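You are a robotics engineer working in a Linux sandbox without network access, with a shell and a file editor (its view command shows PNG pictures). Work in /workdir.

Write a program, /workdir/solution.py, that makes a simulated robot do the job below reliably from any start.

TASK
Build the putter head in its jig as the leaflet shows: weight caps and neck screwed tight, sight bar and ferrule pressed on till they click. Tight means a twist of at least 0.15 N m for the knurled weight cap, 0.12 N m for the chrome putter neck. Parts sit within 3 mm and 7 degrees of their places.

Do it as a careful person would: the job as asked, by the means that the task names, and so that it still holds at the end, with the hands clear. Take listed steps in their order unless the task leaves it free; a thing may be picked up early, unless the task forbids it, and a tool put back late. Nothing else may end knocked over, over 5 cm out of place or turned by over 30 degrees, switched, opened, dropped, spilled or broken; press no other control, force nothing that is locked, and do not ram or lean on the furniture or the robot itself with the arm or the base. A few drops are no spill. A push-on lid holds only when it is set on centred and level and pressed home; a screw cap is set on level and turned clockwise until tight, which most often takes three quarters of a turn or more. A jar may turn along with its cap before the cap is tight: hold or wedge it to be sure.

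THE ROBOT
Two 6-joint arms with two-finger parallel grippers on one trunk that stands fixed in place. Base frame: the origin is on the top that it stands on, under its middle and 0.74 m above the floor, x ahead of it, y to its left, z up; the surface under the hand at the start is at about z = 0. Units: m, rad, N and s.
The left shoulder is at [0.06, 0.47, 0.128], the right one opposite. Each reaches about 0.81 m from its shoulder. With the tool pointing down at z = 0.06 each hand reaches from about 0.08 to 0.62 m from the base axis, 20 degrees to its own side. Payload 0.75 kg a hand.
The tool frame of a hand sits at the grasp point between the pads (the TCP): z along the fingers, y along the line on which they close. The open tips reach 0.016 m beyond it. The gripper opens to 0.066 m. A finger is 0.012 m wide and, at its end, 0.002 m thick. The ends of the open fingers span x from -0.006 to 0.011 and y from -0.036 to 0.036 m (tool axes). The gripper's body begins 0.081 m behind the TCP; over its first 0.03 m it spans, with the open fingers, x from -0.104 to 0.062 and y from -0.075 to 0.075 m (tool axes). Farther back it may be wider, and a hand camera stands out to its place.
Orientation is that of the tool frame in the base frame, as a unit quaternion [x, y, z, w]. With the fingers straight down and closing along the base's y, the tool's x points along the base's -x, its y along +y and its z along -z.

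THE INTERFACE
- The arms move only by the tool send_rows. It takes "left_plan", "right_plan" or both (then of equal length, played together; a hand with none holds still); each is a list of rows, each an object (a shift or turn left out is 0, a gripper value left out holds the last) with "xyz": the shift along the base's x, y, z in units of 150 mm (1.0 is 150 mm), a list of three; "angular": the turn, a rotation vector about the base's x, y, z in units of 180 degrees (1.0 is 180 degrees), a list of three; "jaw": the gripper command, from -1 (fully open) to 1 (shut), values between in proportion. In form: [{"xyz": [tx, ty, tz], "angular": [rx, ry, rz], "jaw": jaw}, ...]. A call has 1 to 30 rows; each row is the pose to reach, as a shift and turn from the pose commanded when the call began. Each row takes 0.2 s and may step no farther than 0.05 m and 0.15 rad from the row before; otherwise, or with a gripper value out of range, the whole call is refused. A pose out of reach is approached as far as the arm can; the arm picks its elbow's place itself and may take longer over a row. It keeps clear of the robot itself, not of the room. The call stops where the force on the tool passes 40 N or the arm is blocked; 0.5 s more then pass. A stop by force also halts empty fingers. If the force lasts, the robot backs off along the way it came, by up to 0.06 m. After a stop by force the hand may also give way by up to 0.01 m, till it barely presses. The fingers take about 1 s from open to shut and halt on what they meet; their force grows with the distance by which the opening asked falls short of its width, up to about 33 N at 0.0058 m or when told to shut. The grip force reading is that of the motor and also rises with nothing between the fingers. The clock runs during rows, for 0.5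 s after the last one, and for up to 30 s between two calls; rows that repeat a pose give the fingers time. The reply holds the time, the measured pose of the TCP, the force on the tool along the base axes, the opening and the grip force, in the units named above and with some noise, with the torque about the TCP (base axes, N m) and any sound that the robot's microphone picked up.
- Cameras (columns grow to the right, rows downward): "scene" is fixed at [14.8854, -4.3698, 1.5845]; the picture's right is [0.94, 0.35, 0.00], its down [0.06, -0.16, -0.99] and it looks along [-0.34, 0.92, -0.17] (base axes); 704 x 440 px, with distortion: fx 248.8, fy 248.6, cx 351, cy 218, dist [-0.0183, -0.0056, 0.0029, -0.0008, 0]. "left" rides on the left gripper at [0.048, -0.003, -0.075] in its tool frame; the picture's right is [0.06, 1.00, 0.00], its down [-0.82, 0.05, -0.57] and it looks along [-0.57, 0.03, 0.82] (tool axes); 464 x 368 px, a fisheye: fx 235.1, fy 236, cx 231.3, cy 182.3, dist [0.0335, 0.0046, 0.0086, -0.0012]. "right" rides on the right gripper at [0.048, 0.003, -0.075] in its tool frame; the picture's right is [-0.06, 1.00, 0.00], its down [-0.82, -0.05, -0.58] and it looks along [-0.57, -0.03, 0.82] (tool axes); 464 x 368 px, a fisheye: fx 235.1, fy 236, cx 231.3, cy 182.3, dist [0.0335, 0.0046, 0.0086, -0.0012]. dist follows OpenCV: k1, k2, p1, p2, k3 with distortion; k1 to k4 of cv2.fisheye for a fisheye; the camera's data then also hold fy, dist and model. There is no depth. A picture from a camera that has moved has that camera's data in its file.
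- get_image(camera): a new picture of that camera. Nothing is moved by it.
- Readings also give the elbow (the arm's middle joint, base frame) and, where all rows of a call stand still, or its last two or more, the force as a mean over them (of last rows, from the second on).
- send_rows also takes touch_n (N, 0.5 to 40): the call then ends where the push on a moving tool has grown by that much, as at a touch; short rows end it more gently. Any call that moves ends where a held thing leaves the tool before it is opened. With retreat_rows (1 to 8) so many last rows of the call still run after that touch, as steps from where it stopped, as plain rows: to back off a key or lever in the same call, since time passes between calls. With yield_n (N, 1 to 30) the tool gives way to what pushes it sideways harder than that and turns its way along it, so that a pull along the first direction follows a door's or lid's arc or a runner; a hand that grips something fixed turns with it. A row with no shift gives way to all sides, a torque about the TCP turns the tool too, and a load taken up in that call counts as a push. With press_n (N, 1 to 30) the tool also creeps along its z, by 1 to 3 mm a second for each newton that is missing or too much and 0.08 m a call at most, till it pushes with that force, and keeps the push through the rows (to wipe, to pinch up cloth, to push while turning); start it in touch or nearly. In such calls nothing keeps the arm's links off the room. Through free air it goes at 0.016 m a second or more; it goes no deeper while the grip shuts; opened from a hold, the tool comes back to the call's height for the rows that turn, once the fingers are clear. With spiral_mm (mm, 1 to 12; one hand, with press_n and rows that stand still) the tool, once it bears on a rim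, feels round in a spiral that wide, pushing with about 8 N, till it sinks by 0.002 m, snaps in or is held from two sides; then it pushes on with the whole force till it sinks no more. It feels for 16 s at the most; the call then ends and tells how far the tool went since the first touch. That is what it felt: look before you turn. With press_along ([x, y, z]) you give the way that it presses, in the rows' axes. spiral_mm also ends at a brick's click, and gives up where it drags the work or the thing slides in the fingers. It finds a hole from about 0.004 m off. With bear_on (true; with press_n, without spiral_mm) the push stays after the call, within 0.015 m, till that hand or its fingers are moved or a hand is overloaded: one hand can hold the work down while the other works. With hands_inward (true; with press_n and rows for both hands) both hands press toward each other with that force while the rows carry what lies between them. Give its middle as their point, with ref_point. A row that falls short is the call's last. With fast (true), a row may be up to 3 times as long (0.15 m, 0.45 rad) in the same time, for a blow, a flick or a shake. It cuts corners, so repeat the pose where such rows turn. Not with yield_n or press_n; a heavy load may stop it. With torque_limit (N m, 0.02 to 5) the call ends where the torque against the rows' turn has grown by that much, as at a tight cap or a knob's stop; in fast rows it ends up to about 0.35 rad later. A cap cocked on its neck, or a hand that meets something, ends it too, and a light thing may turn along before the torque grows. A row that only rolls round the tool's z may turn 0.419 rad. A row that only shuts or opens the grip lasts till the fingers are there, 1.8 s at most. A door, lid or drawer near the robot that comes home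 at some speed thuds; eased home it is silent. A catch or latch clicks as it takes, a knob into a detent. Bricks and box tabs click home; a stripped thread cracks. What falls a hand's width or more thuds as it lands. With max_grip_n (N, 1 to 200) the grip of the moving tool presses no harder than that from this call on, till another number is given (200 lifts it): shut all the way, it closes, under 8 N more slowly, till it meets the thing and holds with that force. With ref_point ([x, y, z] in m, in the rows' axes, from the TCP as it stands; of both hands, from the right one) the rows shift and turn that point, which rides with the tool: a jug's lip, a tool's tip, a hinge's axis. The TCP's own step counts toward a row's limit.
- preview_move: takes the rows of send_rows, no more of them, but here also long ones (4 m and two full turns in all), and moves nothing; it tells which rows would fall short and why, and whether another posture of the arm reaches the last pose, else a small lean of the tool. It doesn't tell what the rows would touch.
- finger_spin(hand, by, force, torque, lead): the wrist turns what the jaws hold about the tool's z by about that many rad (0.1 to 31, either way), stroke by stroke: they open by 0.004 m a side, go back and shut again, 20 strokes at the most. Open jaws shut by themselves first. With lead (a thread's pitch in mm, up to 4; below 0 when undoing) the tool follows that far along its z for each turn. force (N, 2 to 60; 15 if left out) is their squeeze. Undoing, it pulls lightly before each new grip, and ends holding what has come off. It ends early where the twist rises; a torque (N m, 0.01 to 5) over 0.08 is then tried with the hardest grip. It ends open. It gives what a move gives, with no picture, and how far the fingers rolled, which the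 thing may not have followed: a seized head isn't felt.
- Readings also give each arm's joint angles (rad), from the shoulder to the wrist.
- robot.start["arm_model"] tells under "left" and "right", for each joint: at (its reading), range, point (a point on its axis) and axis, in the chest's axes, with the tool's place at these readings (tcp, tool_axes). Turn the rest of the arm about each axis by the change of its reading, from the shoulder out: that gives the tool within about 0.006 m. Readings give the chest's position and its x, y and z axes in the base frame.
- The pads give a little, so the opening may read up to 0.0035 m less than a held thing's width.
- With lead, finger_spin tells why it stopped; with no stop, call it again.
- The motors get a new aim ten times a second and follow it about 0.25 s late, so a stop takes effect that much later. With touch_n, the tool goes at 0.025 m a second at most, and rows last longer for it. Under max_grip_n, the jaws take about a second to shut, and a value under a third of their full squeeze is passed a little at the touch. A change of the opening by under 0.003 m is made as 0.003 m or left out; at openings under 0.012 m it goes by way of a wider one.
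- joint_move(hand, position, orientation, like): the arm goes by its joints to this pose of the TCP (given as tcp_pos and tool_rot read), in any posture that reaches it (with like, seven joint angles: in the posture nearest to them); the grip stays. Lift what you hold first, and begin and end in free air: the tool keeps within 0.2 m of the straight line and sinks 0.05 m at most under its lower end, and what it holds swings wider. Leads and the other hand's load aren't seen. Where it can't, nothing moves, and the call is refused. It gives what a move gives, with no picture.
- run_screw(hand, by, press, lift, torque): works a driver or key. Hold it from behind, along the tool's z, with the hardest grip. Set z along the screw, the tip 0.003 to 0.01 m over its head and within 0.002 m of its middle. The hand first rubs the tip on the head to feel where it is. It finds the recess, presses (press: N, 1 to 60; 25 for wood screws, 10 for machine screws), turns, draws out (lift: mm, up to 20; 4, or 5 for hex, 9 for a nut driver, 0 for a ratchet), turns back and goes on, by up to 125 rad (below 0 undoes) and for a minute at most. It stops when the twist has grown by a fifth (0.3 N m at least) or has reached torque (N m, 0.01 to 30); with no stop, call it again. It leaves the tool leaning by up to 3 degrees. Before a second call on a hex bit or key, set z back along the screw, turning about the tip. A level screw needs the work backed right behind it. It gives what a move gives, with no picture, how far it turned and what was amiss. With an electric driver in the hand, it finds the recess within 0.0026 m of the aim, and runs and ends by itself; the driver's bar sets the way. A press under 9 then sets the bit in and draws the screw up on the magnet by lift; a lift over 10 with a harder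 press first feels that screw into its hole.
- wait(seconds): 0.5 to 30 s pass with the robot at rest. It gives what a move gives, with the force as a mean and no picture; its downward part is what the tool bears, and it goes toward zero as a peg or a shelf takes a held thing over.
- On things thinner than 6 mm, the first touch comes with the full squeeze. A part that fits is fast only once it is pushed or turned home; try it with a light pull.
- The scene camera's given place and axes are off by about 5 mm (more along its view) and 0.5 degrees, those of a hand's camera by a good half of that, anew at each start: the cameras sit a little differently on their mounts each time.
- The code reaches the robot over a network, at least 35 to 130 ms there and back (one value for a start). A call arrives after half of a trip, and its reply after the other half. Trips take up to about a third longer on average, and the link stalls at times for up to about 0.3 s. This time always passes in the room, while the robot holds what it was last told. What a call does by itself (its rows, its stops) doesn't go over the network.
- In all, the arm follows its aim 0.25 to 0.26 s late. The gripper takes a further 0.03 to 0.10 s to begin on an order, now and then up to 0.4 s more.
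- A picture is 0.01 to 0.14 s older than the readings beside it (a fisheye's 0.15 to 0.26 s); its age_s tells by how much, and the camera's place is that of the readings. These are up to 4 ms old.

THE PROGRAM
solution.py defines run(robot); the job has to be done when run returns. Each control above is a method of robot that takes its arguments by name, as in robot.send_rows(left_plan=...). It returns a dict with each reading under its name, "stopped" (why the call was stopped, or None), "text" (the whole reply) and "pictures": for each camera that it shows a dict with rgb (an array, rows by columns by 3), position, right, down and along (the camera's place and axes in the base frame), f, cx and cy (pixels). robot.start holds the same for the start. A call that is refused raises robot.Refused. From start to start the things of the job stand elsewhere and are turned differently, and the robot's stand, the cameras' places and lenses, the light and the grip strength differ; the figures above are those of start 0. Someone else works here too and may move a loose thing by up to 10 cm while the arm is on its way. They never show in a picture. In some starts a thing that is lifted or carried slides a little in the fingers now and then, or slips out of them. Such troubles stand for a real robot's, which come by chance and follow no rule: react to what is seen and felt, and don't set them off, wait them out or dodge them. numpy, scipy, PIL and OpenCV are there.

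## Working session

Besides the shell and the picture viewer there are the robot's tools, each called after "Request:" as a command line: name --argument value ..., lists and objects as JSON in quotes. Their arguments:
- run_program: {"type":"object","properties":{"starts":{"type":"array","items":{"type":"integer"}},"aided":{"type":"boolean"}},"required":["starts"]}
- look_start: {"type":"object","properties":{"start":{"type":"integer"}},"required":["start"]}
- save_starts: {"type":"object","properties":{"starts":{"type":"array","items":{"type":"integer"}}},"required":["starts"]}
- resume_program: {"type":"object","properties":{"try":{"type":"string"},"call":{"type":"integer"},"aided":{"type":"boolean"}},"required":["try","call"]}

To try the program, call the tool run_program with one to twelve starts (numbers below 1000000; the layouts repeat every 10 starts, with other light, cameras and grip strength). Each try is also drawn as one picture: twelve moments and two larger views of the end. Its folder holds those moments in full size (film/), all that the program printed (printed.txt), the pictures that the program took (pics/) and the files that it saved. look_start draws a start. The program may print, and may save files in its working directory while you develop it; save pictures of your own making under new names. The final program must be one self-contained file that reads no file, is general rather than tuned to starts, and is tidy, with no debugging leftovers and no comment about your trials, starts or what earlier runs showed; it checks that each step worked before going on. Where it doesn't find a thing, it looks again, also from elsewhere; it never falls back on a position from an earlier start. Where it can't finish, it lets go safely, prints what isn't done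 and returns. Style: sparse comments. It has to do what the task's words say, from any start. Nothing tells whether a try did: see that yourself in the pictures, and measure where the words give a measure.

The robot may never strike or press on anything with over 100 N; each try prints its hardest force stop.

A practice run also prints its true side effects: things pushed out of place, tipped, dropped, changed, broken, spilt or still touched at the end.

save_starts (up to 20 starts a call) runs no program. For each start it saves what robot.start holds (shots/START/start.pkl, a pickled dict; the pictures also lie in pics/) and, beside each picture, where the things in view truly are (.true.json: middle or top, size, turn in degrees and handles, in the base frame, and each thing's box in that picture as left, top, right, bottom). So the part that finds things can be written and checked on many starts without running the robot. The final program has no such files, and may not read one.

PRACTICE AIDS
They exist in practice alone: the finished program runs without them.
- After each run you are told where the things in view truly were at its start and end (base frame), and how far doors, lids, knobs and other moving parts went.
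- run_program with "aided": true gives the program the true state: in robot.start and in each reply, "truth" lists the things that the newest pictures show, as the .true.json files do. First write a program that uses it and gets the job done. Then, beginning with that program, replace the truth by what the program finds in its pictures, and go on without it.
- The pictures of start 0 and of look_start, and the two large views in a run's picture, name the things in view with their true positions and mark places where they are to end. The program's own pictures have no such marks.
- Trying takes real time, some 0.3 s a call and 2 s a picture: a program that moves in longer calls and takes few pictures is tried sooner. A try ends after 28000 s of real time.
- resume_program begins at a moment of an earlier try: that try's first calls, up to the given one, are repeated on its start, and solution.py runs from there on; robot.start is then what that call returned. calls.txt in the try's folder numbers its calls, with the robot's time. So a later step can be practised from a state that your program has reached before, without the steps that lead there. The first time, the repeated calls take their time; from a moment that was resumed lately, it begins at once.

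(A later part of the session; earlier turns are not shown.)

```bash
cd /workdir; cat src/e_arm.py
```

```text
# ---------------------------------------------------------------- arms

class Failed(Exception):
    """An attempt didn't work."""


class Lost(Failed):
    """A part isn't where it was thought to be."""


class Chain:
    """Kinematics of one six-joint arm in the base frame."""
    JOINTS = [0, 1, 3, 4, 5, 6]

    def __init__(self, start, side):
        m = start["arm_model"][side]
        chest = pose(start["chest position"], np.array(start["chest axes"]).T)
        self.zero, self.range = (np.array(m[k], float)[self.JOINTS] for k in ("at", "range"))
        self.points = apply(chest, np.array(m["point"])[self.JOINTS])
        self.axes = unit(np.array(m["axis"])[self.JOINTS]) @ chest[:3, :3].T
        self.tool = chest @ pose(m["tcp"], orthogonal(np.array(m["tool_axes"]).T))
        self.upright, points, axes = self.frames(np.zeros(6))
        self.shoulder, self.wrist = points[1], apply(inv(self.upright), points[4])
        self.links = points[2] - points[1], points[4] - points[2]
        self.signs = np.sign(axes[range(6), [2, 1, 1, 2, 1, 2]])

    def frames(self, q):
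        """The tool's pose, and each joint's point and axis."""
        T, points, axes = np.eye(4), [], []
        for p, a, R in zip(self.points, self.axes, rot(self.axes * (q - self.zero)[:, None])):
            points.append(apply(T, p))
            axes.append(T[:3, :3] @ a)
            T = T @ pose(p - R @ p, R)
        return T @ self.tool, np.array(points), np.array(axes)

    def pose(self, q):
        return self.frames(q)[0]

    def jacobian(self, q):
        T, points, axes = self.frames(q)
        return T, np.vstack([np.cross(axes, T[:3, 3] - points).T, axes.T])

    def spare(self, goal):
        """How much farther the wrist could stretch."""
        return norm(np.array(self.links)).sum() - norm(apply(goal, self.wrist) - self.shoulder)

    def solve(self, goal, near=None):
        """The elbow-up joint angles that reach the goal, or None."""
        to = apply(goal, self.wrist) - self.shoulder
        d, (a, b) = norm(to), norm(np.array(self.links))
        if not 0.1 < d < a + b - 0.3 * MM:
            return None
        heading, lean = np.arctan2(to[1], to[0]), np.arctan2(norm(to[:2]), to[2])
        upper = lean - np.arccos((a * a + d * d - b * b) / (2 * a * d)) - np.arctan2(*self.links[0][[0, 2]])
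        fore = lean + np.arccos((b * b + d * d - a * a) / (2 * b * d)) - np.arctan2(*self.links[1][[0, 2]])
        hand = Rotation.from_euler("ZY", [heading, fore]).inv() * Rotation.from_matrix(goal[:3, :3] @ self.upright[:3, :3].T)
        q = np.r_[heading, upper, fore - upper, hand.as_euler("ZYZ")] * self.signs
        if near is not None:
            q = near + wrap(q - near)
        for _ in range(2):
            T, J = self.jacobian(q)
            q = q + np.linalg.solve(J.T @ J + 1e-7 * np.eye(6), J.T @ gap(goal, T))
        return q


TIP, PAD_MIDDLE, WIDEST = 16.15 * MM, 2.7 * MM, 66 * MM
TIPS, DOWN = np.array([PAD_MIDDLE, 0, TIP]), np.diag([-1.0, 1.0, -1.0])
STIFFNESS, ROLL = np.array([117.0, 230.0, 230.0, 27.0, 36.0, 13.5]), np.eye(6)[5]
STILL = 0.25e-3
FINGER_POINTS = np.vstack([np.linspace(s.starts[:4], s.starts[4:8], 10).reshape(-1, 3) for s in sum(finger_solids(1), [])[:2]])
FINGER_POINTS = np.vstack([FINGER_POINTS, (FINGER_POINTS[::2] + FINGER_POINTS[1::2]) / 2])
PALM_POINTS = np.array([(x, y, z) for x in range(-100, 63, 16) for y in range(-75, 76, 15) for z in (-83, -111)
                        if abs(y) <= 30 or abs(x) <= 36] + [(x, y, -64) for x in (36, 56) for y in (-14, 0, 14)]) * MM


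def wrist_step(J, lever, span, shift):
    """The wrist's turns that shift a point level (x, y, and yaw times span), and how much each of them does."""
    wrist = np.vstack([(J[:3] + np.cross(J[3:].T, lever).T)[:2], J[5] * span])[:, 3:]
    step = np.linalg.solve(wrist.T @ wrist + 1e-5 * np.eye(3), wrist.T @ shift)
    return step, np.abs(step) * norm(wrist.T)


class Arm:
    """One arm. Its joints sag and stick, so each command leads the wanted angle by `sag` and `slack`."""

    def __init__(self, robot, side, start):
        self.robot, self.side = robot, side
        self.chain = Chain(start, side)
        self.offset, self.shift, self.slack = np.zeros(6), np.eye(4), np.zeros(6)
        self.tool = Body("tool", [])
        self.fingers, self.bodies = [], []
        for s in (1, -1):
            finger, knuckle = finger_solids(s)
            self.fingers.append(Body("finger", finger, None, self.tool))
            self.bodies += [self.fingers[-1], Body("knuckle", knuckle, None, self.fingers[-1])]
        self.camera = Body("camera", [], inv(self.chain.tool) @ camera_pose(start["pictures"][side]), self.tool)
        self.held, self.parked, self.clicked = None, False, False
        self.read(start)
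        self.aim = self.q + self.sag(self.q)

    def read(self, reply):
        q = np.array(reply[self.side + "_joint angles"], float)[Chain.JOINTS]
        T, J = self.chain.jacobian(q)
        told = pose(reply[self.side + "_tcp_pos"], Rotation.from_quat(reply[self.side + "_tool_rot"]).as_matrix())
        trust = np.array([4.0, 4.0, 4.0, 0.4, 0.4, 0.4]) ** 2
        self.q = q + np.linalg.solve((J.T * trust) @ J + np.eye(6), J.T @ (trust * gap(told, T)))
        self.force, self.torque = (np.array(reply[self.side + key], float) for key in ("_ft_force", "_wrist_torque"))
        self.width = reply[self.side + "_gripper_width"]
        self.stopped = reply["stopped"] or ("out of reach" if "hand out of reach" in reply["text"] else "")
        self.clicked |= any(sound in str(reply.get("heard")) for sound in ("snap", "click"))
        self.tool.T = self.pose(self.q)
        for s, finger in zip((1, -1), self.fingers):
            finger.T = pose((0, s * self.width / 2, 0))

    def pose(self, q):
        return self.shift @ self.chain.pose(q + self.offset)

    def jacobian(self, q):
        T, J = self.chain.jacobian(q + self.offset)
        return self.shift @ T, J

    def believe(self, T=None):
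        """Takes T as the tool's true pose hereabouts; without T, goes by the joints alone."""
        self.shift = np.eye(4) if T is None else T @ inv(self.chain.pose(self.q + self.offset))
        self.tool.T = self.pose(self.q)

    def angles(self, goal, near=None):
        """The readings at which the tool is truly at the goal, or None."""
        q = self.chain.solve(inv(self.shift) @ goal, near)
        if q is None:
            return None
        q = q - self.offset
        return q if ((q > self.chain.range[:, 0] + 0.04) & (q < self.chain.range[:, 1] - 0.04)).all() else None

    def levers(self, q):
        T, points, axes = self.chain.frames(q)
        return np.einsum("ijk,ik->ij", np.cross(np.array([points[2], points[4], T[:3, 3]]) - points[:, None], UP), axes)

    def sag(self, q):
        weights = [[0, 0, 0], [22, 31, -2], [0, 0, 36], [0, 0, 16], [0, 0, 16], [0, 0, 0]]
        return (self.levers(q) * weights).sum(1) * 1e-3

    def play(self, q):
        return np.array([4.0, 1.5 + 22.4 * abs(self.levers(q)[1, 1]), 8.8, 2.0, 2.0, 5.0]) * 1e-3

    def send(self, aims, opening=None, hold=1, pace=0.125, **options):
        """Sends joint commands as rows, cut into steps and calls of the allowed size."""
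        steps, last = [], self.aim
        for aim in aims:
            d = gap(self.chain.pose(aim), self.chain.pose(last))
            n = int(max(3.2 * norm(d[:3]), norm(d[3:]), np.abs(aim - last).max()) / pace) + 1
            steps += list(np.linspace(last, aim, n + 1)[1:])
            last = aim
        steps += [last] * hold
        for first in range(0, len(steps), 24):
            origin, rows = self.chain.pose(self.aim), []
            for aim in steps[first:first + 24]:
                d = gap(self.chain.pose(aim), origin)
                rows.append({"xyz": (d[:3] / 0.15).tolist(), "angular": (d[3:] / np.pi).tolist()})
                if opening is not None:
                    rows[-1]["jaw"] = float(np.clip(1 - 2 * opening / WIDEST, -1, 1))
            self.read(self.robot.send_rows(**{self.side + "_plan": rows}, **options))
            self.aim = aim
            if self.stopped:
                self.resync()
            if self.held and (self.width < 1.5 * MM or "left the tool" in self.stopped):
                part, self.held = self.held, None
                raise Lost(f"the {part.name} slipped out of the fingers")
            if self.stopped:
                return False
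        return True

    def resync(self):
        """Reckons the command anew from the motors' load, after the robot has changed it by itself."""
        load = self.chain.jacobian(self.q)[1].T @ np.r_[self.force, self.torque]
        self.aim, self.slack = self.q + self.sag(self.q) - load / STIFFNESS, np.zeros(6)

    def follow(self, path, touching=False, **options):
        """Runs through joint angles; in free air it then learns where the command stands."""
        aims, before = [], self.q
        last = before
        for q in path:
            stride = q - last
            slack = np.sign(stride) * self.play(q) * (np.abs(stride) > STILL)
            if not aims and np.abs(slack - self.slack).max() > 3e-3:
                aims.append(last + self.sag(last) + 0.8 * slack)
            aims.append(q + self.sag(q) + slack)
            last = q
        if not self.send(aims, **options):
            raise Failed(f"the {self.side} arm was stopped")
        self.slack = slack
        if not touching:
            play, lead = self.play(self.q), self.aim - self.q - self.sag(self.q)
            moved = np.where(np.abs(stride) > 2e-3, stride, self.q - before)
            expected = np.where(np.abs(self.q - before) > 1.5e-3, np.sign(moved) * play, np.clip(lead, -play, play))
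            self.aim = self.aim + min(0.9, 0.35 + 4 * np.abs(self.q - before).max()) * (expected - lead)

    def line(self, goal, step=0.01, **options):
        d = gap(goal, self.tool.T)
        n = int(max(norm(d[:3]) / step, norm(d[3:]) / 0.1)) + 1
        path = [self.angles(nudged(self.tool.T, d * k / n), self.q) for k in range(1, n + 1)]
        if any(q is None for q in path):
            raise Failed(f"the {self.side} arm can't reach")
        self.follow(path, **options)

    def rise(self, dz, **options):
        """Goes straight up, or as nearly so as the arm's reach lets it."""
        self.line(self.reachable(raised(self.tool.T, dz)), **options)

    def reachable(self, T):
        inward = unit((self.chain.shoulder - T[:3, 3]) * [1, 1, 0])
        return pose(T[:3, 3] + inward * max(0, 1.2 * (2 * MM - self.chain.spare(inv(self.shift) @ T))), T[:3, :3])

    def dipped(self, point, z):
        """The joint angles at which the shoulder alone has brought a point of the tool to a height."""
        T, J = self.jacobian(self.q)
        rate = J[2, 1] + np.cross(J[3:, 1], T[:3, :3] @ point)[2]
        return self.q + np.eye(6)[1] * (z - apply(T, point)[2]) / rate

    def steer(self, goal, point, within, above=0.0, span=0.0, tries=14):
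        """Moves single joints till a dip from `above` would bring the point to where the goal has it."""
        want, coarse = apply(goal, point), 0
        for k in range(tries + 1):
            high = apply(self.tool.T, point)[2] - want[2] - above
            T, J = self.jacobian(self.dipped(point, want[2]))
            lever, turn = T[:3, :3] @ point, gap(goal, T)[3:]
            miss = np.r_[(want - apply(T, point))[:2], turn[2] * span]
            astray = norm(miss[:2]) > 3 * MM or norm(turn[:2]) > 1.2 * DEG
            if k == tries or coarse > 3 or not (astray or abs(high) > 1.2 * MM or norm(miss) > within * (1 + k / tries)):
                break
            if astray or abs(high) > 1.2 * MM:
                coarse += 1
                self.line(raised(goal, above)) if astray else self.follow([self.dipped(point, want[2] + above)])
            else:
                step, effect = wrist_step(J, lever, span, miss)
                self.follow([self.q + np.r_[0, 0, 0, step * (effect >= min(0.6 * within, effect.max()))]])
        note(" steer", k, coarse, miss / MM, high / MM, turn / DEG)  # dev
        return abs(high) < 2.5 * MM and norm(miss) < 2 * MM

    def push(self, point, force, hold=2):
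        """Bears down on what stops a point of the tool, by leading each joint as far as its spring needs."""
        T, J = self.jacobian(self.q)
        lift = J[2] + np.cross(J[3:].T, T[:3, :3] @ point)[:, 2]
        return self.send([self.q + self.sag(self.q) - lift * force / STIFFNESS], hold=hold, pace=0.03)

    def wiggle(self, point, first, last):
        """Leads a point of the tool round a level spiral, from one radius (mm) to another, and back to the middle."""
        T, J = self.jacobian(self.q)
        ring = [np.array([np.cos(k * np.pi / 4), np.sin(k * np.pi / 4), 0]) * r * MM for k, r in enumerate(np.linspace(first, last, 22))]
        self.send([self.aim + np.r_[0, 0, 0, wrist_step(J, T[:3, :3] @ point, 0.1, shift)[0]] for shift in ring] + [self.aim])

    def twist(self, angle):
        """Rolls the wrist; tells the torque that then acts against a clockwise turn."""
        if not self.send([self.aim + ROLL * angle]):
            raise Failed(f"the {self.side} arm was stopped")
        return self.torque[2]

    def ease(self):
        """Takes the load off the joints where they stand."""
        self.slack = np.zeros(6)
        self.send([self.q + self.sag(self.q)], pace=0.04)

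    def open(self, width=WIDEST):
        self.held = None
        self.send([self.aim], opening=width, hold=2)

    def let_go(self, wider=8 * MM):
        self.held = None
        self.ease()
        self.open(min(WIDEST, self.width + wider))

    def look(self):
        return View(self.robot.get_image(camera=self.side)["pictures"][self.side], self.camera)

    def calibrate(self, pic):
        """Finds the camera's place on the gripper from the fingers in its picture."""
        view, nudges = View(pic, self.camera), grid(x=(7, 0.5), y=(7, 0.5), z=(6, 2))
        self.camera.T = best_fit(view, self.bodies, self.fingers, self.camera, sigma(3, 3, 3, 0.2, 0.2, 0.2), nudges, (8, 4, 3, 2), 0).T

    def outline(self, q, width):
        """Points on the fingers and on what they hold, and spheres round the rest of the arm, with their radii."""
        T, points, axes = self.chain.frames(q + self.offset)
        fingers = [(FINGER_POINTS + [0, width / 2, 0]) * [1, s, 1] for s in (1, -1)]
        fingers += [apply(self.held.T, self.held.corners)] if self.held else []
        along = np.linspace(0, 1, 24)[:, None]
        upper = rot(axes[1] * -0.197 * self.chain.signs[1]) @ (points[2] - points[1]) * 0.98
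        links = [(points[1] + along * upper, 0.02), (points[2] + along * (points[4] - points[2]), 0.036),
                 (points[4] + 0.45 * along[::3] * (T[:3, 3] - points[4]), 0.036), (apply(T, PALM_POINTS), 0.006)]
        return (apply(self.shift @ T, np.vstack(fingers)), np.vstack([p for p, _ in links]),
                np.concatenate([np.full(len(p), r) for p, r in links]))

    def room(self, q, width, things):
        """The least gap to the things and the table: of the fingers, and of the rest of the arm."""
        fingers, centres, radii = self.outline(q, width)
        P = np.vstack([fingers, centres])
        d = np.min([P[:, 2] + 0.5 * MM] + [b.distance(P) for b in things], axis=0)
        return d[:len(fingers)].min(), (d[len(fingers):] - radii).min()


class Bearings:
    """A Kalman filter over the arms' joint offsets and the poses of the things that they take their bearings from."""

    def __init__(self, arms, stands):
        self.slots = {thing: slice(6 * k, 6 * k + 6) for k, thing in enumerate(arms + stands)}
        self.P = np.zeros((6 * len(self.slots),) * 2)
        for arm in arms:
            J = arm.chain.jacobian(arm.chain.solve(pose(arm.chain.shoulder * [1, 0.3, 0] + [0.25, 0, 0.05], DOWN)))[1][:3]
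            known = np.diag(1 / np.array([0.025, 0.012, 0.015, 0.045, 0.025, 0.045]) ** 2) + J.T @ J / 0.005 ** 2
            self.P[self.slots[arm], self.slots[arm]] = np.linalg.inv(known)
        for a in stands:
            for b in stands:
                self.P[self.slots[a], self.slots[b]] = sigma(9, 9) + (a is b) * sigma(4, 4, rz=1.5)

    def forget(self, stand, xy=10, yaw=4):
        slot = self.slots[stand]
        self.P[slot], self.P[:, slot] = 0, 0
        self.P[slot, slot] = sigma(xy, xy, rz=yaw)

    def link(self, arm, stand):
        T, J = arm.jacobian(arm.q)
        H = np.zeros((6, len(self.P)))
        H[:, self.slots[arm]], H[:, self.slots[stand]] = J, -np.eye(6)
        H[:3, self.slots[stand].stop - 1] = np.cross(T[:3, 3] - stand.T[:3, 3], UP)
        return H

    def spread(self, arm, stand):
        """The covariance of the tool's pose as seen from the stand."""
        H = self.link(arm, stand)
        return H @ self.P @ H.T + sigma(1, 1, 1, 0.25, 0.25, 0.25)

    def update(self, arm, stand, match):
        miss, before = gap(match.T, arm.chain.pose(arm.q + arm.offset)), stand.T
        if miss @ np.linalg.solve(self.spread(arm, stand) + match.spread, miss) > 60:
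            note("  FORGET", stand.name, show6(miss))  # dev
            self.forget(stand)
        H = self.link(arm, stand)
        gain = self.P @ H.T @ np.linalg.inv(self.spread(arm, stand) + match.spread)
        self.P = self.P - gain @ H @ self.P
        for thing, slot in self.slots.items():
            if isinstance(thing, Arm):
                thing.offset = thing.offset + gain[slot] @ miss
                thing.believe()
            elif thing.parent is None:
                thing.T = nudged(thing.T, gain[slot] @ miss * [1, 1, 0, 0, 0, 1])
        arm.believe(stand.T @ inv(before) @ match.T)
```

```bash
cd /workdir; cat src/f_cell.py
```

```text
# ---------------------------------------------------------------- ways to hold each part

# Where the fingertips go in the part's frame (mm), the heading of the closing line (degrees), the width there.
GRIPS = {
    "frame": [((0, -12, 7), 0, 13.6)],
    "damper": [((0, 0, 8), 90, 10), ((0, 0, 8), 0, 40)],
    "face insert": [((0, 0, 15), 90, 4)],
    "brass ring": [((0, 0, 2), 0, 26)],
    "red ring": [((0, 0, 2), 0, 26)],
    "weight cap": [((0, 0, 3), 0, 24)],
    "crown plate": [((0, 24, 1), 0, 34)],
    "sight bar": [((0, 0, 5), 0, 10), ((0, 0, 5), 90, 54)],
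    "neck": [((0, 0, 3), 0, 16)],
    "ferrule": [((0, 0, 5), 0, 14)],
}
# Turns (degrees about x, y) by which a part can come to lie; those in the second list leave it as good as upright.
LYING = {"frame": [(180, 0)], "crown plate": [(180, 0)], "damper": [(90, 0)], "face insert": [(90, 0)],
         "sight bar": [(0, 90), (0, -90), (0, 180)], "brass ring": [(90, 0)], "red ring": [(90, 0)],
         "weight cap": [(90, 0), (180, 0)], "neck": [(93, 0)], "ferrule": [(90, 0)]}
REVERSIBLE = ("damper", "face insert", "sight bar")
SCREWED = ("weight cap", "neck")
LEANS = (0, -12, 12, -20, 20, -28, 28, -35, 35, -42, 42)
HOVER = 0.045


class Hold:
    """The tool's pose in the frame of the part that it grips."""

    def __init__(self, name, tips, closing, width, lean, cost):
        R = rot(UP * (closing - 90) * DEG) @ rot([0, -lean * DEG, 0]) @ DOWN
        tips = np.array(tips) * MM + UP * 5 * MM * abs(np.sin(lean * DEG))
        self.T = pose(tips - R @ [0 if name in SCREWED and not lean else PAD_MIDDLE, 0, TIP], R)
        self.width, self.lean = width * MM, lean
        self.cost = cost + 0.08 * abs(lean) + 0.5 * (lean > 0) + 0.7 * (lean != 0)


def holds(name, grips, leans):
    return [Hold(name, tips, closing + flip, width, lean, 0.7 * k) for k, (tips, closing, width) in enumerate(grips)
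            for flip in ((0,) if name in ROUND else (0, 180)) for lean in leans]


def likenesses(name, T):
    """The poses that are as good as T, with a slight liking for T itself."""
    turns = range(0, 360, 60 if name == "neck" else 30) if name in ROUND else (0, 180) if name in REVERSIBLE else (0,)
    return [(T @ at_mm(0, 0, 0, a), 0.5 * (name in REVERSIBLE and a > 0)) for a in turns]


def resting(body, rx=0, ry=0):
    """The body's pose when it lies turned like this on the table, with its middle over the origin."""
    R = rot([rx * DEG, ry * DEG, 0])
    P = body.corners @ R.T
    return pose(-np.r_[(P.min(0) + P.max(0))[:2] / 2, P[:, 2].min()], R)


# ---------------------------------------------------------------- the work cell

class Cell:
    """The arms among the things on the table: where these are, and how to get about."""

    def __init__(self, robot):
        self.robot, self.kit = robot, Kit()
        self.arms = [Arm(robot, side, robot.start) for side in ("right", "left")]
        self.fixtures = [self.kit.leaflet, Body("mast", [Cylinder(0, 0, 50, 0, 700, BLACK)])]
        self.bases = [Body("base", [Cylinder(0, 0, 115, 0, 25, BLACK)], flat(*arm.chain.shoulder[:2])) for arm in self.arms]
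        self.landmarks = self.kit.stands + [self.kit.plate]
        self.bearings = Bearings(self.arms, self.landmarks)
        self.missing, self.unconfirmed, self.mirages, self.tried = set(), set(), [], []

    def busy(self):
        return min(self.arms, key=lambda arm: arm.parked)

    def things(self, *but):
        return [b for b in self.kit.bodies if b not in self.missing and b not in but]

    def scene(self, arm):
        return self.things() + [self.kit.leaflet] + arm.bodies

    def family(self, body):
        return [b for b in self.things() if b.rides_on(body)]

    def obstacles(self, *but):
        return self.things(*but) + self.fixtures + self.bases

    def survey(self):
        kit, pic = self.kit, self.robot.start["pictures"]["scene"]
        for arm in self.arms:
            arm.calibrate(self.robot.start["pictures"][arm.side])
        view = View(pic, Body("camera", [], camera_pose(pic)))
        plan = Plan(view, [], (0.3, 0), np.array([0.42, 0.7]), 0.004, 0.01)
        for stand in kit.stands:
            family, found = self.family(stand), []
            for stand.T in sightings(plan, family, np.arange(0, 360, 7.5) * DEG, 4):
                found.append(fit(view, family, family, stand, sigma(6, 6, rz=5), reaches=(7, 4, 2)))
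            stand.T = max(found, key=lambda m: m.share).T
            note("survey", stand.name, [m.share for m in found], show(stand.T))  # dev
        kit.leaflet.T, _ = leaflet_pose([Plan(view, kit.bodies, (0.45, 0), np.array([0.6, 0.8]), 0.005)], kit.jig.T[:2, 3])
        kit.leaflet.attach(kit.jig)

    # ------------------------------------------------------------ planning

    def nearby(self, T, *but):
        return [b for b in self.obstacles(*but) if b in self.fixtures or norm(b.world()[:2, 3] - T[:2, 3]) < 0.3]

    def effort(self, arm, T, width, part, stretch=6 * MM):
        """How awkward it is to come down to this tool pose; infinite where it can't be done."""
        spare = min(arm.chain.spare(T), arm.chain.spare(raised(T, HOVER)))
        q = arm.angles(T) if spare > stretch else None
        if q is None or abs(q[5]) > 2.8 or q[4] < 0.25:
            return np.inf
        fingers, rest = arm.room(q, width + 5 * MM, self.nearby(T, part))
        own = norm((apply(T, PALM_POINTS) - arm.chain.shoulder)[:, :2]).min() - 0.083
        if fingers < 0.3 * MM or rest < -10 * MM or own < 0:
            return np.inf
        failures = sum(norm(gap(T, old) * [1, 1, 1, 0.03, 0.03, 0.03]) < 0.006 for old in self.tried)
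        tight = sum(3 * max(0, 1 - d / 0.03) ** 2 for d in (rest, spare, 2 * own))
        return 2 / (1 + fingers / MM) + tight + 0.2 * q[5] ** 2 + 2 * failures

    def easiest(self, arm, hold, part, poses):
        return min(((self.effort(arm, T @ hold.T, hold.width, part) + cost, T) for T, cost in poses), key=lambda c: c[0])

    def carry_plan(self, part, starts, ends, limit=np.inf, grips=None, leans=LEANS):
        """The easiest way for one arm to take the part from one of some poses to one of some others."""
        best = (limit,)
        for hold in sorted(holds(part.name, grips or GRIPS[part.name], leans), key=lambda h: h.cost):
            for arm in self.arms:
                if hold.cost < best[0]:
                    first, start = self.easiest(arm, hold, part, starts)
                    if hold.cost + first < best[0]:
                        second, end = self.easiest(arm, hold, part, ends)
                        if hold.cost + first + second < best[0]:
                            best = (hold.cost + first + second, arm, hold, start, end)
        return best

    def free_spots(self, part, arms, count=3):
        """Bare places on the table that these arms reach."""
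        P = np.array([(x, y, 0.004) for x in np.arange(0.06, 0.5, 0.02) for y in np.arange(-0.4, 0.4, 0.02)])
        size = norm(apply(resting(part), part.corners)[:, :2]).max()
        room = np.min([b.distance(P) for b in self.obstacles(part)], axis=0) - size
        spare = np.min([[arm.chain.spare(pose(p + UP * HOVER, DOWN)) for p in P] for arm in arms], axis=0)
        score = np.minimum(room, 0.04) + np.minimum(spare, 0.04) - 0.1 * norm(P - self.kit.jig.T[:3, 3])
        score[(room < 0.012) | (self.fixtures[1].distance(P) < 0.1)] = -np.inf
        spots = []
        while len(spots) < count and score.max() > -np.inf:
            spots.append(P[score.argmax()])
            score[norm(P - spots[-1]) < 0.05] = -np.inf
        return spots

    def next_carry(self, part, goal):
        """The arm, hold, start and end of the next carry, and whether it ends at the goal or on the table."""
        starts = likenesses(part.name, part.world())[:None if part.name in ROUND else 1]
        ends = likenesses(part.name, goal)
        cost, *plan = self.carry_plan(part, starts, ends)
        direct = True
        for x, y, _ in self.free_spots(part, self.arms) if cost > 5 and part is not self.kit.insert else ():
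            for yaw in (0,) if part.name in ROUND else (0, 90, 180, 270):
                stop = likenesses(part.name, flat(x, y, 0, yaw_of(goal) + yaw * DEG) @ resting(part))[:len(starts)]
                second = self.carry_plan(part, stop, ends, cost - 3)
                first = self.carry_plan(part, starts, stop, cost - 3 - second[0]) if len(second) > 1 else second
                if len(first) > 1:
                    cost, plan, direct = first[0] + second[0] + 3, first[1:], False
        if not plan:
            raise Failed(f"no arm reaches the {part.name} and its place")
        note("plan", part.name, plan[0].side, "lean", plan[1].lean, "cost", cost, direct, show(plan[2] @ plan[1].T), show(plan[3] @ plan[1].T))  # dev
        return *plan, direct

    # ------------------------------------------------------------ moving about

    def climb(self, arm, q):
        """Joint angles from q straight up, till the hand and its load are above all that stands close by."""
        T, P = arm.pose(q), arm.outline(q, arm.width)[0]
        low = np.vstack([P[P[:, 2] < P[:, 2].min() + 0.015], apply(T, TIPS)])
        tops = np.vstack([apply(b.world(), b.corners) for b in self.things(arm.held)])
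        close = norm(tops[:, None, :2] - low[:, :2]).min(1) < 0.02
        need, path = tops[close, 2].max(initial=0) + 0.008 - low[:, 2].min(), [q]
        for dz in np.arange(0.01, need + 0.009, 0.01):
            step = arm.angles(arm.reachable(raised(T, dz)), path[-1])
            path += [] if step is None else [step]
        return path

    def route(self, arm, goal):
        """Joint angles from here to the goal's, lifted so that the hand clears everything on the way."""
        up, down = self.climb(arm, arm.q), self.climb(arm, goal)[::-1]
        begin, end, things, best = up[-1], down[0], self.obstacles(arm.held), (-np.inf, None)
        for lift, pull in ((0, 0), (0.015, 0), (0.03, 0), (0.06, 0.03), (0.1, 0.06), (0.16, 0.1), (0.24, 0.12)):
            path = []
            for k in np.linspace(0, 1, int(np.abs(end - begin).max() / 0.1) + 5)[1:-1]:
                step = begin + k * (end - begin)
                T, arch = arm.pose(step), min(1.0, 4 * k, 4 * (1 - k))
                T[2, 3] = max(T[2, 3], arm.pose(begin)[2, 3] * (1 - k) + arm.pose(end)[2, 3] * k) + lift * arch
                T[:3, 3] += unit((arm.chain.shoulder - T[:3, 3]) * [1, 1, 0]) * pull * arch
                lifted = arm.angles(arm.reachable(T), step)
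                path.append(step if lifted is None else lifted)
            checks = np.vstack([np.linspace(a, b, 3)[1:] for a, b in zip([begin] + path, path + [end])])
            room = np.array([min(arm.room(c, arm.width, things)) for c in checks])
            margin = (room - np.minimum(0.02, np.linspace(room[0], room[-1], len(room)) - 0.004)).min()
            if margin > best[0]:
                best = (margin, path)
            if margin >= 0:
                break
        note("route", arm.side, lift, best[0] / MM, room.min() / MM, len(up), len(down))  # dev
        return up[1:] + best[1] + down

    def travel(self, arm, goal, opening=None):
        other = self.arms[arm is self.arms[0]]
        if not other.parked:
            self.park(other)
        if norm(goal[:3, 3] - arm.tool.T[:3, 3]) > 0.06:
            arm.believe()
        q, arm.parked = arm.angles(arm.reachable(goal)), False
        if q is None:
            raise Failed(f"the {arm.side} arm can't reach")
        arm.follow(self.route(arm, q), opening=opening, hold=2)

    def park(self, arm):
        outward = np.sign(arm.chain.shoulder[1])
        T = pose(arm.chain.shoulder * [1, 1, 0] + [0.27, 0.1 * outward, 0.2], rot(UP * 0.35 * outward) @ DOWN)
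        arm.follow(self.route(arm, arm.angles(T)))
        arm.parked = True

    # ------------------------------------------------------------ seeing

    def landmark(self, P):
        """The thing on the table, if any, that an arm can take its bearings from near this point."""
        lying = [b for b in self.landmarks if b.parent is None and b not in self.missing]
        nearest = min(lying, key=lambda b: b.distance(P))
        return nearest if nearest.distance(P) < 0.06 else None

    def orient(self, arm, view, stand):
        """Corrects the arm's pose by a stand in its picture; tells whether the stand was seen."""
        marks, scene, spread = self.family(stand), self.scene(arm), self.bearings.spread(arm, stand)
        match = fit(view, scene, marks, arm.tool, spread, reaches=(5, 3, 2))
        if match.share < 0.45 or np.trace(spread[:3, :3]) > 0.005 ** 2:
            nudges = grid(x=(30, 3), y=(30, 3), z=(8, 4), rz=(6, 3))
            match = best_fit(view, scene, marks, arm.tool, spread + sigma(8, 8, rz=2), nudges, (8, 5, 3, 2), 0.04)
        note("orient", arm.side, stand.name, match.share, show6(gap(match.T, arm.tool.T)), "global", show6(gap(match.T, arm.chain.pose(arm.q + arm.offset))))  # dev
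        if match.share > 0.35:
            self.bearings.update(arm, stand, match)
        return match.share > 0.35

    def locate(self, arm, part, reach=10):
        """Looks where a part is thought to lie and corrects its place."""
        view, stand = arm.look(), self.landmark(part.middle())
        seen = self.orient(arm, view, stand) if stand else False
        if stand is not part:
            nudges = grid(x=(reach, 1), y=(reach, 1))
            match = best_fit(view, self.scene(arm), [part], part, sigma(2, 2, rz=3), nudges, loyalty=0.1)
            note("locate", part.name, match.share, show6(gap(match.T, part.T)))  # dev
            seen = match.share > 0.42
            part.T = match.T if seen else part.T
        snap(arm, "locate " + part.name)  # dev
        return seen

    def check_hold(self, arm, view):
        """Corrects the held part's pose for any sliding in the fingers, which is mostly downward."""
        part, scene = arm.held, self.scene(arm)
        swing = 0.2 if part.name in ROUND and part is not self.kit.neck else 3
        down = np.r_[-arm.tool.T[2, :3], 0, 0, 0]
        nudges = grid(z=(8, 1), ry=(15, 3) if swing > 1 else 0)
        nudges = nudges * [1, 1, 0, 1, 1, 1] + np.outer(nudges[:, 2], down)
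        spread = sigma(0.1 * swing, 0.3, 0, 0.2, swing, 0.2) + np.outer(down, down) * MM ** 2
        match = best_fit(view, scene, [part], part, spread, nudges, loyalty=0.1)
        note("hold", part.name, match.share, show6(gap(match.T, part.T)), arm.width / MM)  # dev
        if match.share < 0.45:
            nudges = grid(x=(6, 1), z=(8, 1), ry=(15, 3) if swing > 1 else 0)
            slid = best_fit(view, scene, [part], part, sigma(2, 0.3, 3, 0.3, 2 * swing, 0.3), nudges)
            note(" slid?", slid.share, show6(gap(slid.T, part.T)))  # dev
            match = slid if slid.share > match.share + 0.15 else match
        part.T = match.T if match.share > 0.35 else part.T

    def spot(self, arm, view, part, centre):
        """The best match of a missing part anywhere round a point, and what it lies on."""
        scene, best = self.scene(arm), (0.0, None, None)
        plan = Plan(view, arm.bodies + [self.kit.leaflet], centre, 0.15, 0.0012, 0.015, scene)
        part.parent = None
        for turn in [(0, 0)] + LYING[part.name]:
            part.T = resting(part, *turn)
            spins = np.arange(0, 1 if part.name in ROUND and turn[0] % 180 == 0 else 360, 12) * DEG
            top = apply(part.T, part.corners)[:, 2].max()
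            for T in sightings(plan, [part], spins, 3):
                part.T, ray = T, None
                seen, height = part.middle() * [1, 1, 0] + UP * plan.z, 0.0
                for _ in range(2):
                    ray = (seen - view.eye()) * (height + 0.8 * top - plan.z) / (seen - view.eye())[2] * [1, 1, 0]
                    depth, _, _, owner = cast(self.things(), seen + ray + UP, -UP[None])
                    height = max(0.0, plan.z + 1 - depth[0])
                part.T = pose(T[:3, 3] + ray + UP * height, T[:3, :3])
                nudges = grid(x=(6, 1), y=(6, 1), rz=(8, 4) if len(spins) > 1 else 0)
                match = best_fit(view, scene + [part], [part], part, sigma(4, 4, rz=8), nudges, (5, 3, 2), 0)
                part.T = match.T
                score = match.share * presence(view, scene, part)
                note("  spot", part.name, turn, show(part.T), match.share, score)  # dev
                if score > best[0] and all(norm(part.middle() - P) > 0.006 for P in self.mirages):
                    best = (score, part.T, self.things()[owner[0]] if owner[0] >= 0 else None)
        return best

    def vantage(self, centre, heading):
        """An arm and a tool pose from which its camera looks down on a point."""
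        options = []
        for arm in self.arms:
            for turn in np.arange(-180, 180, 30) * DEG:
                for lean in (0, 20 * DEG):
                    R = rot(UP * turn) @ rot([0, -lean, 0]) @ DOWN
                    for back in (0, 0.05, 0.1):
                        inward = unit((arm.chain.shoulder - centre) * [1, 1, 0])
                        T = pose(centre * [1, 1, 0] + back * inward + rot(UP * turn) @ [0.04 - 0.2 * lean, 0, 0.1], R)
                        cost = self.effort(arm, raised(T, -0.02), WIDEST, None) + 30 * back + 2 * lean
                        options.append((cost + 1.5 * abs(wrap(turn - heading)) + 2 * arm.parked, arm, T))
        cost, arm, T = min(options, key=lambda o: o[0])
        return (arm, T) if cost < np.inf else (None, None)

    def find(self, part):
        """Looks for a missing part from several places, beginning where it was last."""
        last = part.middle()
        heading = yaw_of(self.busy().tool.T @ pose(R=DOWN))
        for dx, dy, turn in ((0, 0, 0), (0, 0, 180), (0, 0, 90), (0.1, 0, 0), (-0.1, 0, 0), (0, 0.12, 0), (0, -0.12, 0)):
            centre = last + [dx, dy, 0]
            arm, T = self.vantage(centre, heading + turn * DEG)
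            if arm is None:
                continue
            self.travel(arm, T, WIDEST)
            view, stand = arm.look(), self.landmark(centre * [1, 1, 0])
            if stand:
                self.orient(arm, view, stand)
            score, T, support = self.spot(arm, view, part, centre)
            part.T = pose(last) if T is None else T
            note("find", part.name, score, show(part.T), support and support.name)  # dev
            snap(arm, "find " + part.name)  # dev
            if score > 0.25:
                part.attach(support)
                self.missing.discard(part)
                self.unconfirmed.add(part)
                if part in self.landmarks:
                    self.bearings.forget(part)
                return
        part.T = pose(last)
        raise Failed(f"the {part.name} is nowhere to be seen")
```

```bash
cd /workdir; cat src/g_job.py
```

```text
# ---------------------------------------------------------------- the job

class Seat:
    """Where a part belongs (mm): it enters `entry` above its place, within `play`, and is let go `short` of it."""

    def __init__(self, part, base, place, entry, play, short=0, lead=(0, 0, 0), second=None, twist=None, clicks=False):
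        self.part, self.base, self.T = part, base, at_mm(*place)
        self.entry, self.play, self.short, self.lead = entry * MM, play * MM, short * MM, np.array(lead) * MM
        self.second, self.twist, self.clicks = second and second * MM, twist, clicks
        self.filled, self.loose, self.easy, self.slipped = False, False, [0.11] * 3, 0

    def world(self):
        return self.base.world() @ self.T

    def height(self):
        """How far the part is above its place."""
        return (apply(self.part.world(), self.lead) - apply(self.world(), self.lead))[2]

    def astray(self):
        return norm((apply(self.part.world(), self.lead) - apply(self.world(), self.lead))[:2])

    def here(self, turn=0.0):
        """The seat's pose, slid to where the part has entered and turned about that point."""
        R, at = rot(UP * turn) @ self.world()[:3, :3], apply(self.part.world(), self.lead)
        return pose(np.r_[at[:2], self.world()[2, 3]] - R @ self.lead, R)


def leaflet_steps(kit):
    frame, deck = kit.frame, BAR_TOP + PLATE_THICK
    steps = [Seat(frame, kit.jig, (0, 5, JIG_TOP), 9, 1.4),
             Seat(kit.damper, frame, (0, POCKET_Y, 6), 14, 1.0, short=7),
             Seat(kit.insert, frame, (0, SLOT_Y, 3), 17, 0.6, short=4)]
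    for pair, z, twist in ((kit.brass, WING_TOP, None), (kit.red, WING_TOP + 8, None), (kit.caps, WING_TOP + 16, 0.15)):
        steps += [Seat(part, frame, (s * STUD_X, STUD_Y, z), STUD_TOP - z, 1.1, twist=twist) for part, s in zip(pair, (1, -1))]
    return steps + [
        Seat(kit.plate, frame, (0, PIN_Y, BAR_TOP), NECK_STUD_TOP - BAR_TOP, 1.0, lead=(PIN_X, 0, 0), second=PIN_TOP - BAR_TOP),
        Seat(kit.bar, frame, (0, PIN_Y + 45, deck), 2.4, 0.6, clicks=True),
        Seat(kit.neck, frame, (PIN_X, PIN_Y, deck), NECK_STUD_TOP - deck, 1.1, twist=0.12),
        Seat(kit.ferrule, frame, (PIN_X, PIN_Y, deck + NECK_SHOULDER), NECK_TOP - NECK_SHOULDER, 0.8, clicks=True)]


HOPS = [(0, 0)] + [(r * np.cos(a * DEG), r * np.sin(a * DEG)) for r, angles in (
    (1.2, (0, 180, 60, 240, 120, 300)), (2.4, (0, 180)), (2.1, (30, 210, 330, 150, 90, 270))) for a in angles]


class Job(Cell):
    def prepare(self):
        self.survey()
        arm, T = self.vantage(self.kit.jig.T[:3, 3], 0.0)
        self.travel(arm, T, WIDEST)
        if not self.orient(arm, arm.look(), self.kit.jig):
            raise Failed("the jig isn't found")

    def install(self, seat):
        """Gets one part fast in its seat, going on from wherever it lies when something goes wrong."""
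        trouble = None
        for _ in range(10):
            try:
                if not seat.filled:
                    self.bring(seat)
                if seat.filled:
                    return self.finish(seat)
            except (Failed, self.robot.Refused) as e:
                trouble = e
                note("TROUBLE", seat.part.name, repr(e))  # dev
                self.recover(seat, isinstance(e, Lost))
        raise Failed(str(trouble))

    def bring(self, seat):
        """Carries the part into its seat, or to a place on the table from which that can be done."""
        part = seat.part
        if part in self.missing:
            self.find(part)
        arm, hold, start, end, direct = self.next_carry(part, raised(seat.world(), seat.short))
        self.grip(arm, part, hold, start)
        arm.held = part
        arm.rise(0.012, step=0.004)
        arm.rise(0.015)
        if not direct:
            return self.set_down(arm, end)
        seat.T = inv(seat.base.world()) @ raised(end, -seat.short)
        self.enter(arm, seat)
        seat.filled, seat.loose = True, bool(seat.twist or seat.clicks and not arm.clicked)
        if seat.twist and not hold.lean:
            self.screw(arm, seat)
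        else:
            self.release(arm, seat)

    def finish(self, seat):
        """Fastens a part that is in its seat, and makes sure that it is home."""
        part = seat.part
        if seat.loose and seat.twist:
            starts = likenesses(part.name, part.world())
            _, *plan = self.carry_plan(part, starts, starts, leans=[0])
            if not plan:
                raise Failed(f"no arm reaches the {part.name} from above")
            self.grip(plan[0], part, plan[1], plan[2])
            self.screw(plan[0], seat)
        if seat.loose:
            self.tamp(seat)
        proud = self.proud(seat)
        if seat.short and proud > 1.2 * MM:
            proud = min(self.tamp(seat), self.proud(seat))
        if seat.loose or proud > 3 * MM and part.name not in ROUND and not seat.clicks:
            seat.filled = False
            raise Failed(f"the {part.name} isn't home")
        part.T = seat.T

    def recover(self, seat, lost):
        """Empties the hand and takes it up from the work."""
        arm, lost = self.busy(), lost and not (seat.filled and seat.twist)
        try:
            if arm.held and not lost and not seat.filled:
                arm.rise(0.03)
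                self.put_aside(arm)
        except (Failed, self.robot.Refused):
            lost = True
        if seat.filled and not lost:
            seat.part.parent, seat.part.T = seat.base, seat.T
        elif lost:
            seat.filled = False
            seat.part.attach(None)
            self.missing.add(seat.part)
        try:
            arm.let_go()
            arm.rise(max(0.005, 0.08 - arm.tool.T[2, 3]))
        except (Failed, self.robot.Refused):
            arm.resync()

    # ------------------------------------------------------------ taking and setting down

    def grip(self, arm, part, hold, start):
        part.place(start)
        self.travel(arm, raised(start @ hold.T, HOVER), WIDEST)
        for height in (0.02, 0):
            if not self.locate(arm, part):
                self.mirages += [part.middle()] * (part in self.unconfirmed)
                raise Lost(f"the {part.name} isn't where it was")
            goal = part.world() @ hold.T
            self.tried += [goal] * (height == 0)
            if self.effort(arm, goal, hold.width, part, 2 * MM) == np.inf:
                raise Failed(f"the {part.name} can't be taken this way")
            if height:
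                arm.line(raised(goal, height))
        self.unconfirmed.discard(part)
        openings = np.minimum(hold.width + np.array([12, 8, 5]) * MM, WIDEST)
        arm.open(max(openings, key=lambda w: min(arm.room(arm.angles(goal), w, self.nearby(goal, part))[0], 1.5 * MM)))
        arm.line(goal, 0.008)
        if not arm.steer(goal, TIPS, 0.6 * MM):
            raise Lost(f"the fingers don't get round the {part.name}")
        self.shut(arm, part, hold.width)
        self.locate(arm, part, 2)
        part.attach(arm.tool)
        self.tried.pop()
        note(" in hand vs plan", show6(gap(part.T, inv(hold.T))))  # dev

    def shut(self, arm, part, width):
        arm.open(0)
        note("shut", arm.width / MM, arm.force)  # dev
        if not -3.8 * MM < arm.width - width < 2.8 * MM or arm.width < 1.5 * MM:
            raise Lost(f"the fingers missed the {part.name}")

    def set_down(self, arm, end):
        part = arm.held
        self.travel(arm, raised(end, 0.02) @ inv(part.T))
        self.check_hold(arm, arm.look())
        snap(arm, "down " + part.name)  # dev
        arm.line(raised(end, 0.005) @ inv(part.T))
        arm.line(raised(end, -0.005) @ inv(part.T), 0.003, touching=True)
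        note("set down", show6(gap(part.world(), end)))  # dev
        there = pose(np.r_[part.world()[:2, 3], end[2, 3]], end[:3, :3])
        arm.let_go()
        part.parent, part.T = None, there
        arm.rise(0.028, step=0.007)
        if part in self.landmarks:
            self.bearings.forget(part, 4, 2)

    def put_aside(self, arm):
        part = arm.held
        ends = [flat(x, y, 0, yaw_of(part.world())) @ resting(part) for x, y, _ in self.free_spots(part, [arm], 6)]
        self.set_down(arm, min(ends, key=lambda T: self.effort(arm, raised(T, 2 * MM) @ inv(part.T), arm.width, part)))

    def release(self, arm, seat):
        """Leaves the part in its seat."""
        proud = seat.height() if seat.loose else 0.0
        arm.let_go()
        seat.part.parent, seat.part.T = seat.base, raised(seat.T, max(proud, 0.0))
        arm.rise(0.028, step=0.007)

    # ------------------------------------------------------------ seating

    def check_work(self, arm):
        """Looks at the jig, at the frame in it, and at the part in the fingers."""
        view, frame = arm.look(), self.kit.frame
        if not self.orient(arm, view, self.kit.jig):
            raise Failed("the jig isn't seen")
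        if frame.parent is self.kit.jig:
            match = fit(view, self.scene(arm), self.family(frame), frame, sigma(0.2, 0.2, rz=0.2), reaches=(2, 2))
            frame.T = match.T if match.share > 0.4 else frame.T
            note(" frame", match.share, show(frame.T))  # dev
        if arm.held:
            self.check_hold(arm, view)
            snap(arm, "over " + arm.held.name)  # dev
        return view

    def probe(self, arm, seat, place, entry, span, depth, wiggles=()):
        """Aims the held part at a place and lets it down; tells whether it sank by `depth` below `entry`."""
        part = arm.held
        goal, point = raised(place, entry) @ inv(part.T), apply(part.T, seat.lead)
        arm.steer(goal, point, max(0.3 * MM, seat.play / 3), 0.003, span)
        arm.follow([arm.dipped(point, apply(goal, point)[2] - d * MM) for d in (-1, 2, 5)], touching=True)
        note("PROBE", part.name, show6(gap(place, seat.world())), "->", show6(gap(part.world(), raised(seat.world(), entry))), arm.force)  # dev
        for radii in wiggles:
            if entry - seat.height() > depth or seat.astray() > 3 * MM:
                break
            arm.wiggle(point, *radii)
            note(" WIGGLE", radii, show6(gap(part.world(), raised(seat.world(), entry))), arm.force)  # dev
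        return entry - seat.height() > depth and seat.astray() < 4 * MM

    def enter(self, arm, seat):
        """Brings the held part over its seat, and feels about till it goes in."""
        part, bar = arm.held, arm.held is self.kit.bar
        self.travel(arm, raised(seat.world(), seat.entry + 0.02) @ inv(part.T))
        for height in (0.009, 0.003):
            self.check_work(arm)
            arm.line(raised(seat.world(), seat.entry + height) @ inv(part.T))
        across = yaw_of(arm.tool.T @ pose(R=DOWN)) + np.pi / 2 * (bar or part is self.kit.insert)
        span = 0 if part.name in ROUND else 0.06 if seat.second else 0.03
        depth = -2 * MM if bar else 1.8 * MM if seat.twist else 2.2 * MM
        arm.clicked = False
        for k, hop in enumerate(HOPS):
            if k % 2 == 0:
                self.check_work(arm)
            place = nudged(seat.world(), np.r_[rot(UP * across) @ [*hop, 0] * seat.play, 0, 0, 0])
            sunk = self.probe(arm, seat, place, seat.entry, span, depth, ((1, 3), (3, 4.5)))
            if (sunk and self.descend(arm, seat)) or (seat.clicks and arm.clicked):
                return
            arm.ease()
            arm.rise(seat.entry + 0.0035 - seat.height(), step=0.004)
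        raise Failed(f"the {part.name} doesn't go into its place")

    def descend(self, arm, seat):
        """Takes a part that has entered down to its place; tells whether it may be let go."""
        part = arm.held
        if part is self.kit.bar:
            return self.press(arm, part.T[:3, 3], lambda: arm.clicked, (8, 13, 19, 26), seat.height)
        if seat.second:
            for turn in (0, 0.7, -0.7, 1.4, -1.4, None):
                if turn is None:
                    return False
                place = seat.here(turn * DEG)
                arm.line(raised(place, seat.second + 0.003) @ inv(part.T), 0.004, touching=True)
                if self.probe(arm, seat, place, seat.second, 0.09, 2.2 * MM):
                    break
        turn = wrap(yaw_of(part.world()) - yaw_of(seat.world()))
        arm.line(raised(seat.here(turn), seat.short - 0.002) @ inv(part.T), 0.004, touching=True)
        note("descended", part.name, seat.height() / MM, arm.force)  # dev
        if seat.twist:
            return seat.height() < seat.entry - 1.8 * MM
        if seat.clicks:
            self.press(arm, part.T[:3, 3], lambda: arm.clicked, (14, 20, 26), seat.height)
            return seat.height() < 6 * MM
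        enough = seat.short + (2 * MM if seat.short else 1.2 * MM)
        self.press(arm, part.T[:3, 3], lambda: seat.height() < enough, (9, 14, 20) if seat.short else (8, 13), seat.height)
        return seat.height() < enough + 1.2 * MM

    def press(self, arm, point, done, forces, height):
        """Bears down with growing force till it is done, or the fingers have slid past the part."""
        for force in forces:
            if done() or height() < -2 * MM or not arm.push(point, force):
                break
            note(" push", force, height() / MM, arm.force, arm.width / MM)  # dev
        return done()

    def screw(self, arm, seat):
        """Turns the gripped part clockwise in strokes of the wrist, till it bears more than the twist that it needs."""
        part, width = seat.part, GRIPS[seat.part.name][0][2] * MM
        way = -np.sign(arm.jacobian(arm.q)[1][5, 5])
        first, last = self.roll_range(arm, part, width + 10 * MM)[::int(way)]
        arm.held, part.parent, part.T = None, seat.base, seat.T
        for _ in range(20):
            self.stroke(arm, seat, way, last)
            if not seat.loose:
                return self.release(arm, seat)
            arm.let_go(10 * MM)
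            arm.follow([arm.q - ROLL * way * (way * (arm.q[5] - first) // (60 * DEG) * 60 * DEG)])
            upright = rot(UP * yaw_of(arm.tool.T @ pose(R=DOWN))) @ DOWN
            arm.steer(pose(seat.world()[:3, 3] + UP * (TIP + 4.5 * MM), upright), TIPS, 0.8 * MM)
            self.shut(arm, part, width)
        raise Failed(f"the {part.name} doesn't get tight")

    def stroke(self, arm, seat, way, last):
        """Turns as far as one grip allows. The twist is what the torque reads above its level in easy turning."""
        arm.push(TIPS, 5)
        wanted, twist, strained = seat.twist + max(0.0, 0.06 - 0.02 * seat.slipped), 0.0, []
        while way * (last - arm.q[5]) > 0.1:
            reading = arm.twist(way * min(0.1 if twist > 0.1 else 0.3, way * (last - arm.q[5])))
            twist = reading - np.median(seat.easy)
            note(" twist", arm.q[5], twist, arm.torque, "h", (arm.tool.T[2, 3] - TIP - seat.world()[2, 3]) / MM, norm((arm.tool.T - seat.world())[:2, 3]) / MM, arm.force, arm.width / MM)  # dev
            if twist > wanted and np.mean([reading, arm.twist(0), arm.twist(0)]) - np.median(seat.easy) > wanted:
                note("TIGHT", twist, np.median(seat.easy), len(seat.easy), arm.torque, seat.slipped)  # dev
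                seat.loose = False
                return
            if twist < 0.1 and not strained:
                seat.easy.append(reading)
                continue
            strained.append(arm.tool.T[:2, 3])
            if len(strained) > 12 or norm(strained[-1] - strained[0]) > 2 * MM:
                seat.slipped += 1
                return
            strained = strained if twist > 0.06 else []

    def roll_range(self, arm, part, width):
        """The wrist angles between which the hand can roll here without meeting anything."""
        things, ends = self.nearby(arm.tool.T, part), []
        for step in (-0.15, 0.15):
            q = arm.q.copy()
            while abs(q[5] + step) < 2.8 and arm.room(q + ROLL * step, width, things)[1] > min(8 * MM, arm.room(q, width, things)[1] - 1e-5):
                q[5] += step
            ends.append(q[5])
        note("roll range", ends, arm.q[5])  # dev
        return ends

    def proud(self, seat):
        """How far a part that was let go stands above its place; where it isn't seen, it looks from elsewhere."""
        arm, part = self.busy(), seat.part
        part.T = seat.T
        arm.open()
        for turn in (0, 90, -90):
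            if turn:
                arm, T = self.vantage(part.middle(), yaw_of(arm.tool.T @ pose(R=DOWN)) + turn * DEG)
                self.travel(arm, T, WIDEST)
            nudges = grid(z=(12, 1)) + np.eye(6)[2] * 10 * MM
            match = best_fit(self.check_work(arm), self.scene(arm), [part], part, sigma(0.6, 0.6, 3, 0.3, 0.3, 0.3), nudges, loyalty=0.12)
            note("PROUD", part.name, match.share, show6(gap(match.T, seat.T)))  # dev
            snap(arm, "free " + part.name)  # dev
            if match.share > 0.35:
                part.T = match.T
                return seat.height()
        if (seat.twist or seat.clicks) and not seat.loose:
            return 0.0
        raise Lost(f"the {part.name} isn't seen in its place")

    def tamp(self, seat):
        """Pushes a part home with the fingertips; tells how far above its place it then stands."""
        part, poses = seat.part, likenesses(seat.part.name, seat.part.world())
        top, width = part.corners[:, 2].max() / MM, 9 * (part is self.kit.ferrule)
        _, *plan = self.carry_plan(part, poses, poses, grips=[((0, 0, top + 1), 0, width)])
        if not plan:
            raise Failed(f"no arm reaches the {part.name}")
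        arm, hold, start, _ = plan
        part.place(start)
        self.travel(arm, raised(start @ hold.T, 0.015), hold.width)
        self.check_work(arm)
        goal = raised(part.world() @ hold.T, 0.002)
        arm.line(goal)
        arm.steer(goal, TIPS, 0.6 * MM)
        home = raised(goal, -0.003 - seat.height())
        arm.clicked = False
        arm.line(raised(home, -0.002), 0.003, touching=True)

        def height():
            return arm.tool.T[2, 3] - home[2, 3]
        note("tamp", show6(gap(arm.tool.T, home)), arm.force)  # dev
        self.press(arm, TIPS, lambda: arm.clicked if seat.clicks else height() < 0.7 * MM, (12, 19, 26, 33), height)
        seat.loose, left = seat.clicks and not arm.clicked, height()
        arm.ease()
        arm.rise(0.03)
        return left


def run(robot):
    job = Job(robot)
    steps = leaflet_steps(job.kit)
    try:
        job.prepare()
        while steps:
            job.install(steps[0])
            steps.pop(0)
    except (Failed, robot.Refused) as e:
        print(f"Not finished: {e}. Not fitted: {', '.join(seat.part.name for seat in steps)}.")
    try:
        for arm in job.arms:
            if not arm.parked:
                job.park(arm)
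    except (Failed, robot.Refused) as e:
        print(f"The arms aren't parked: {e}.")
```

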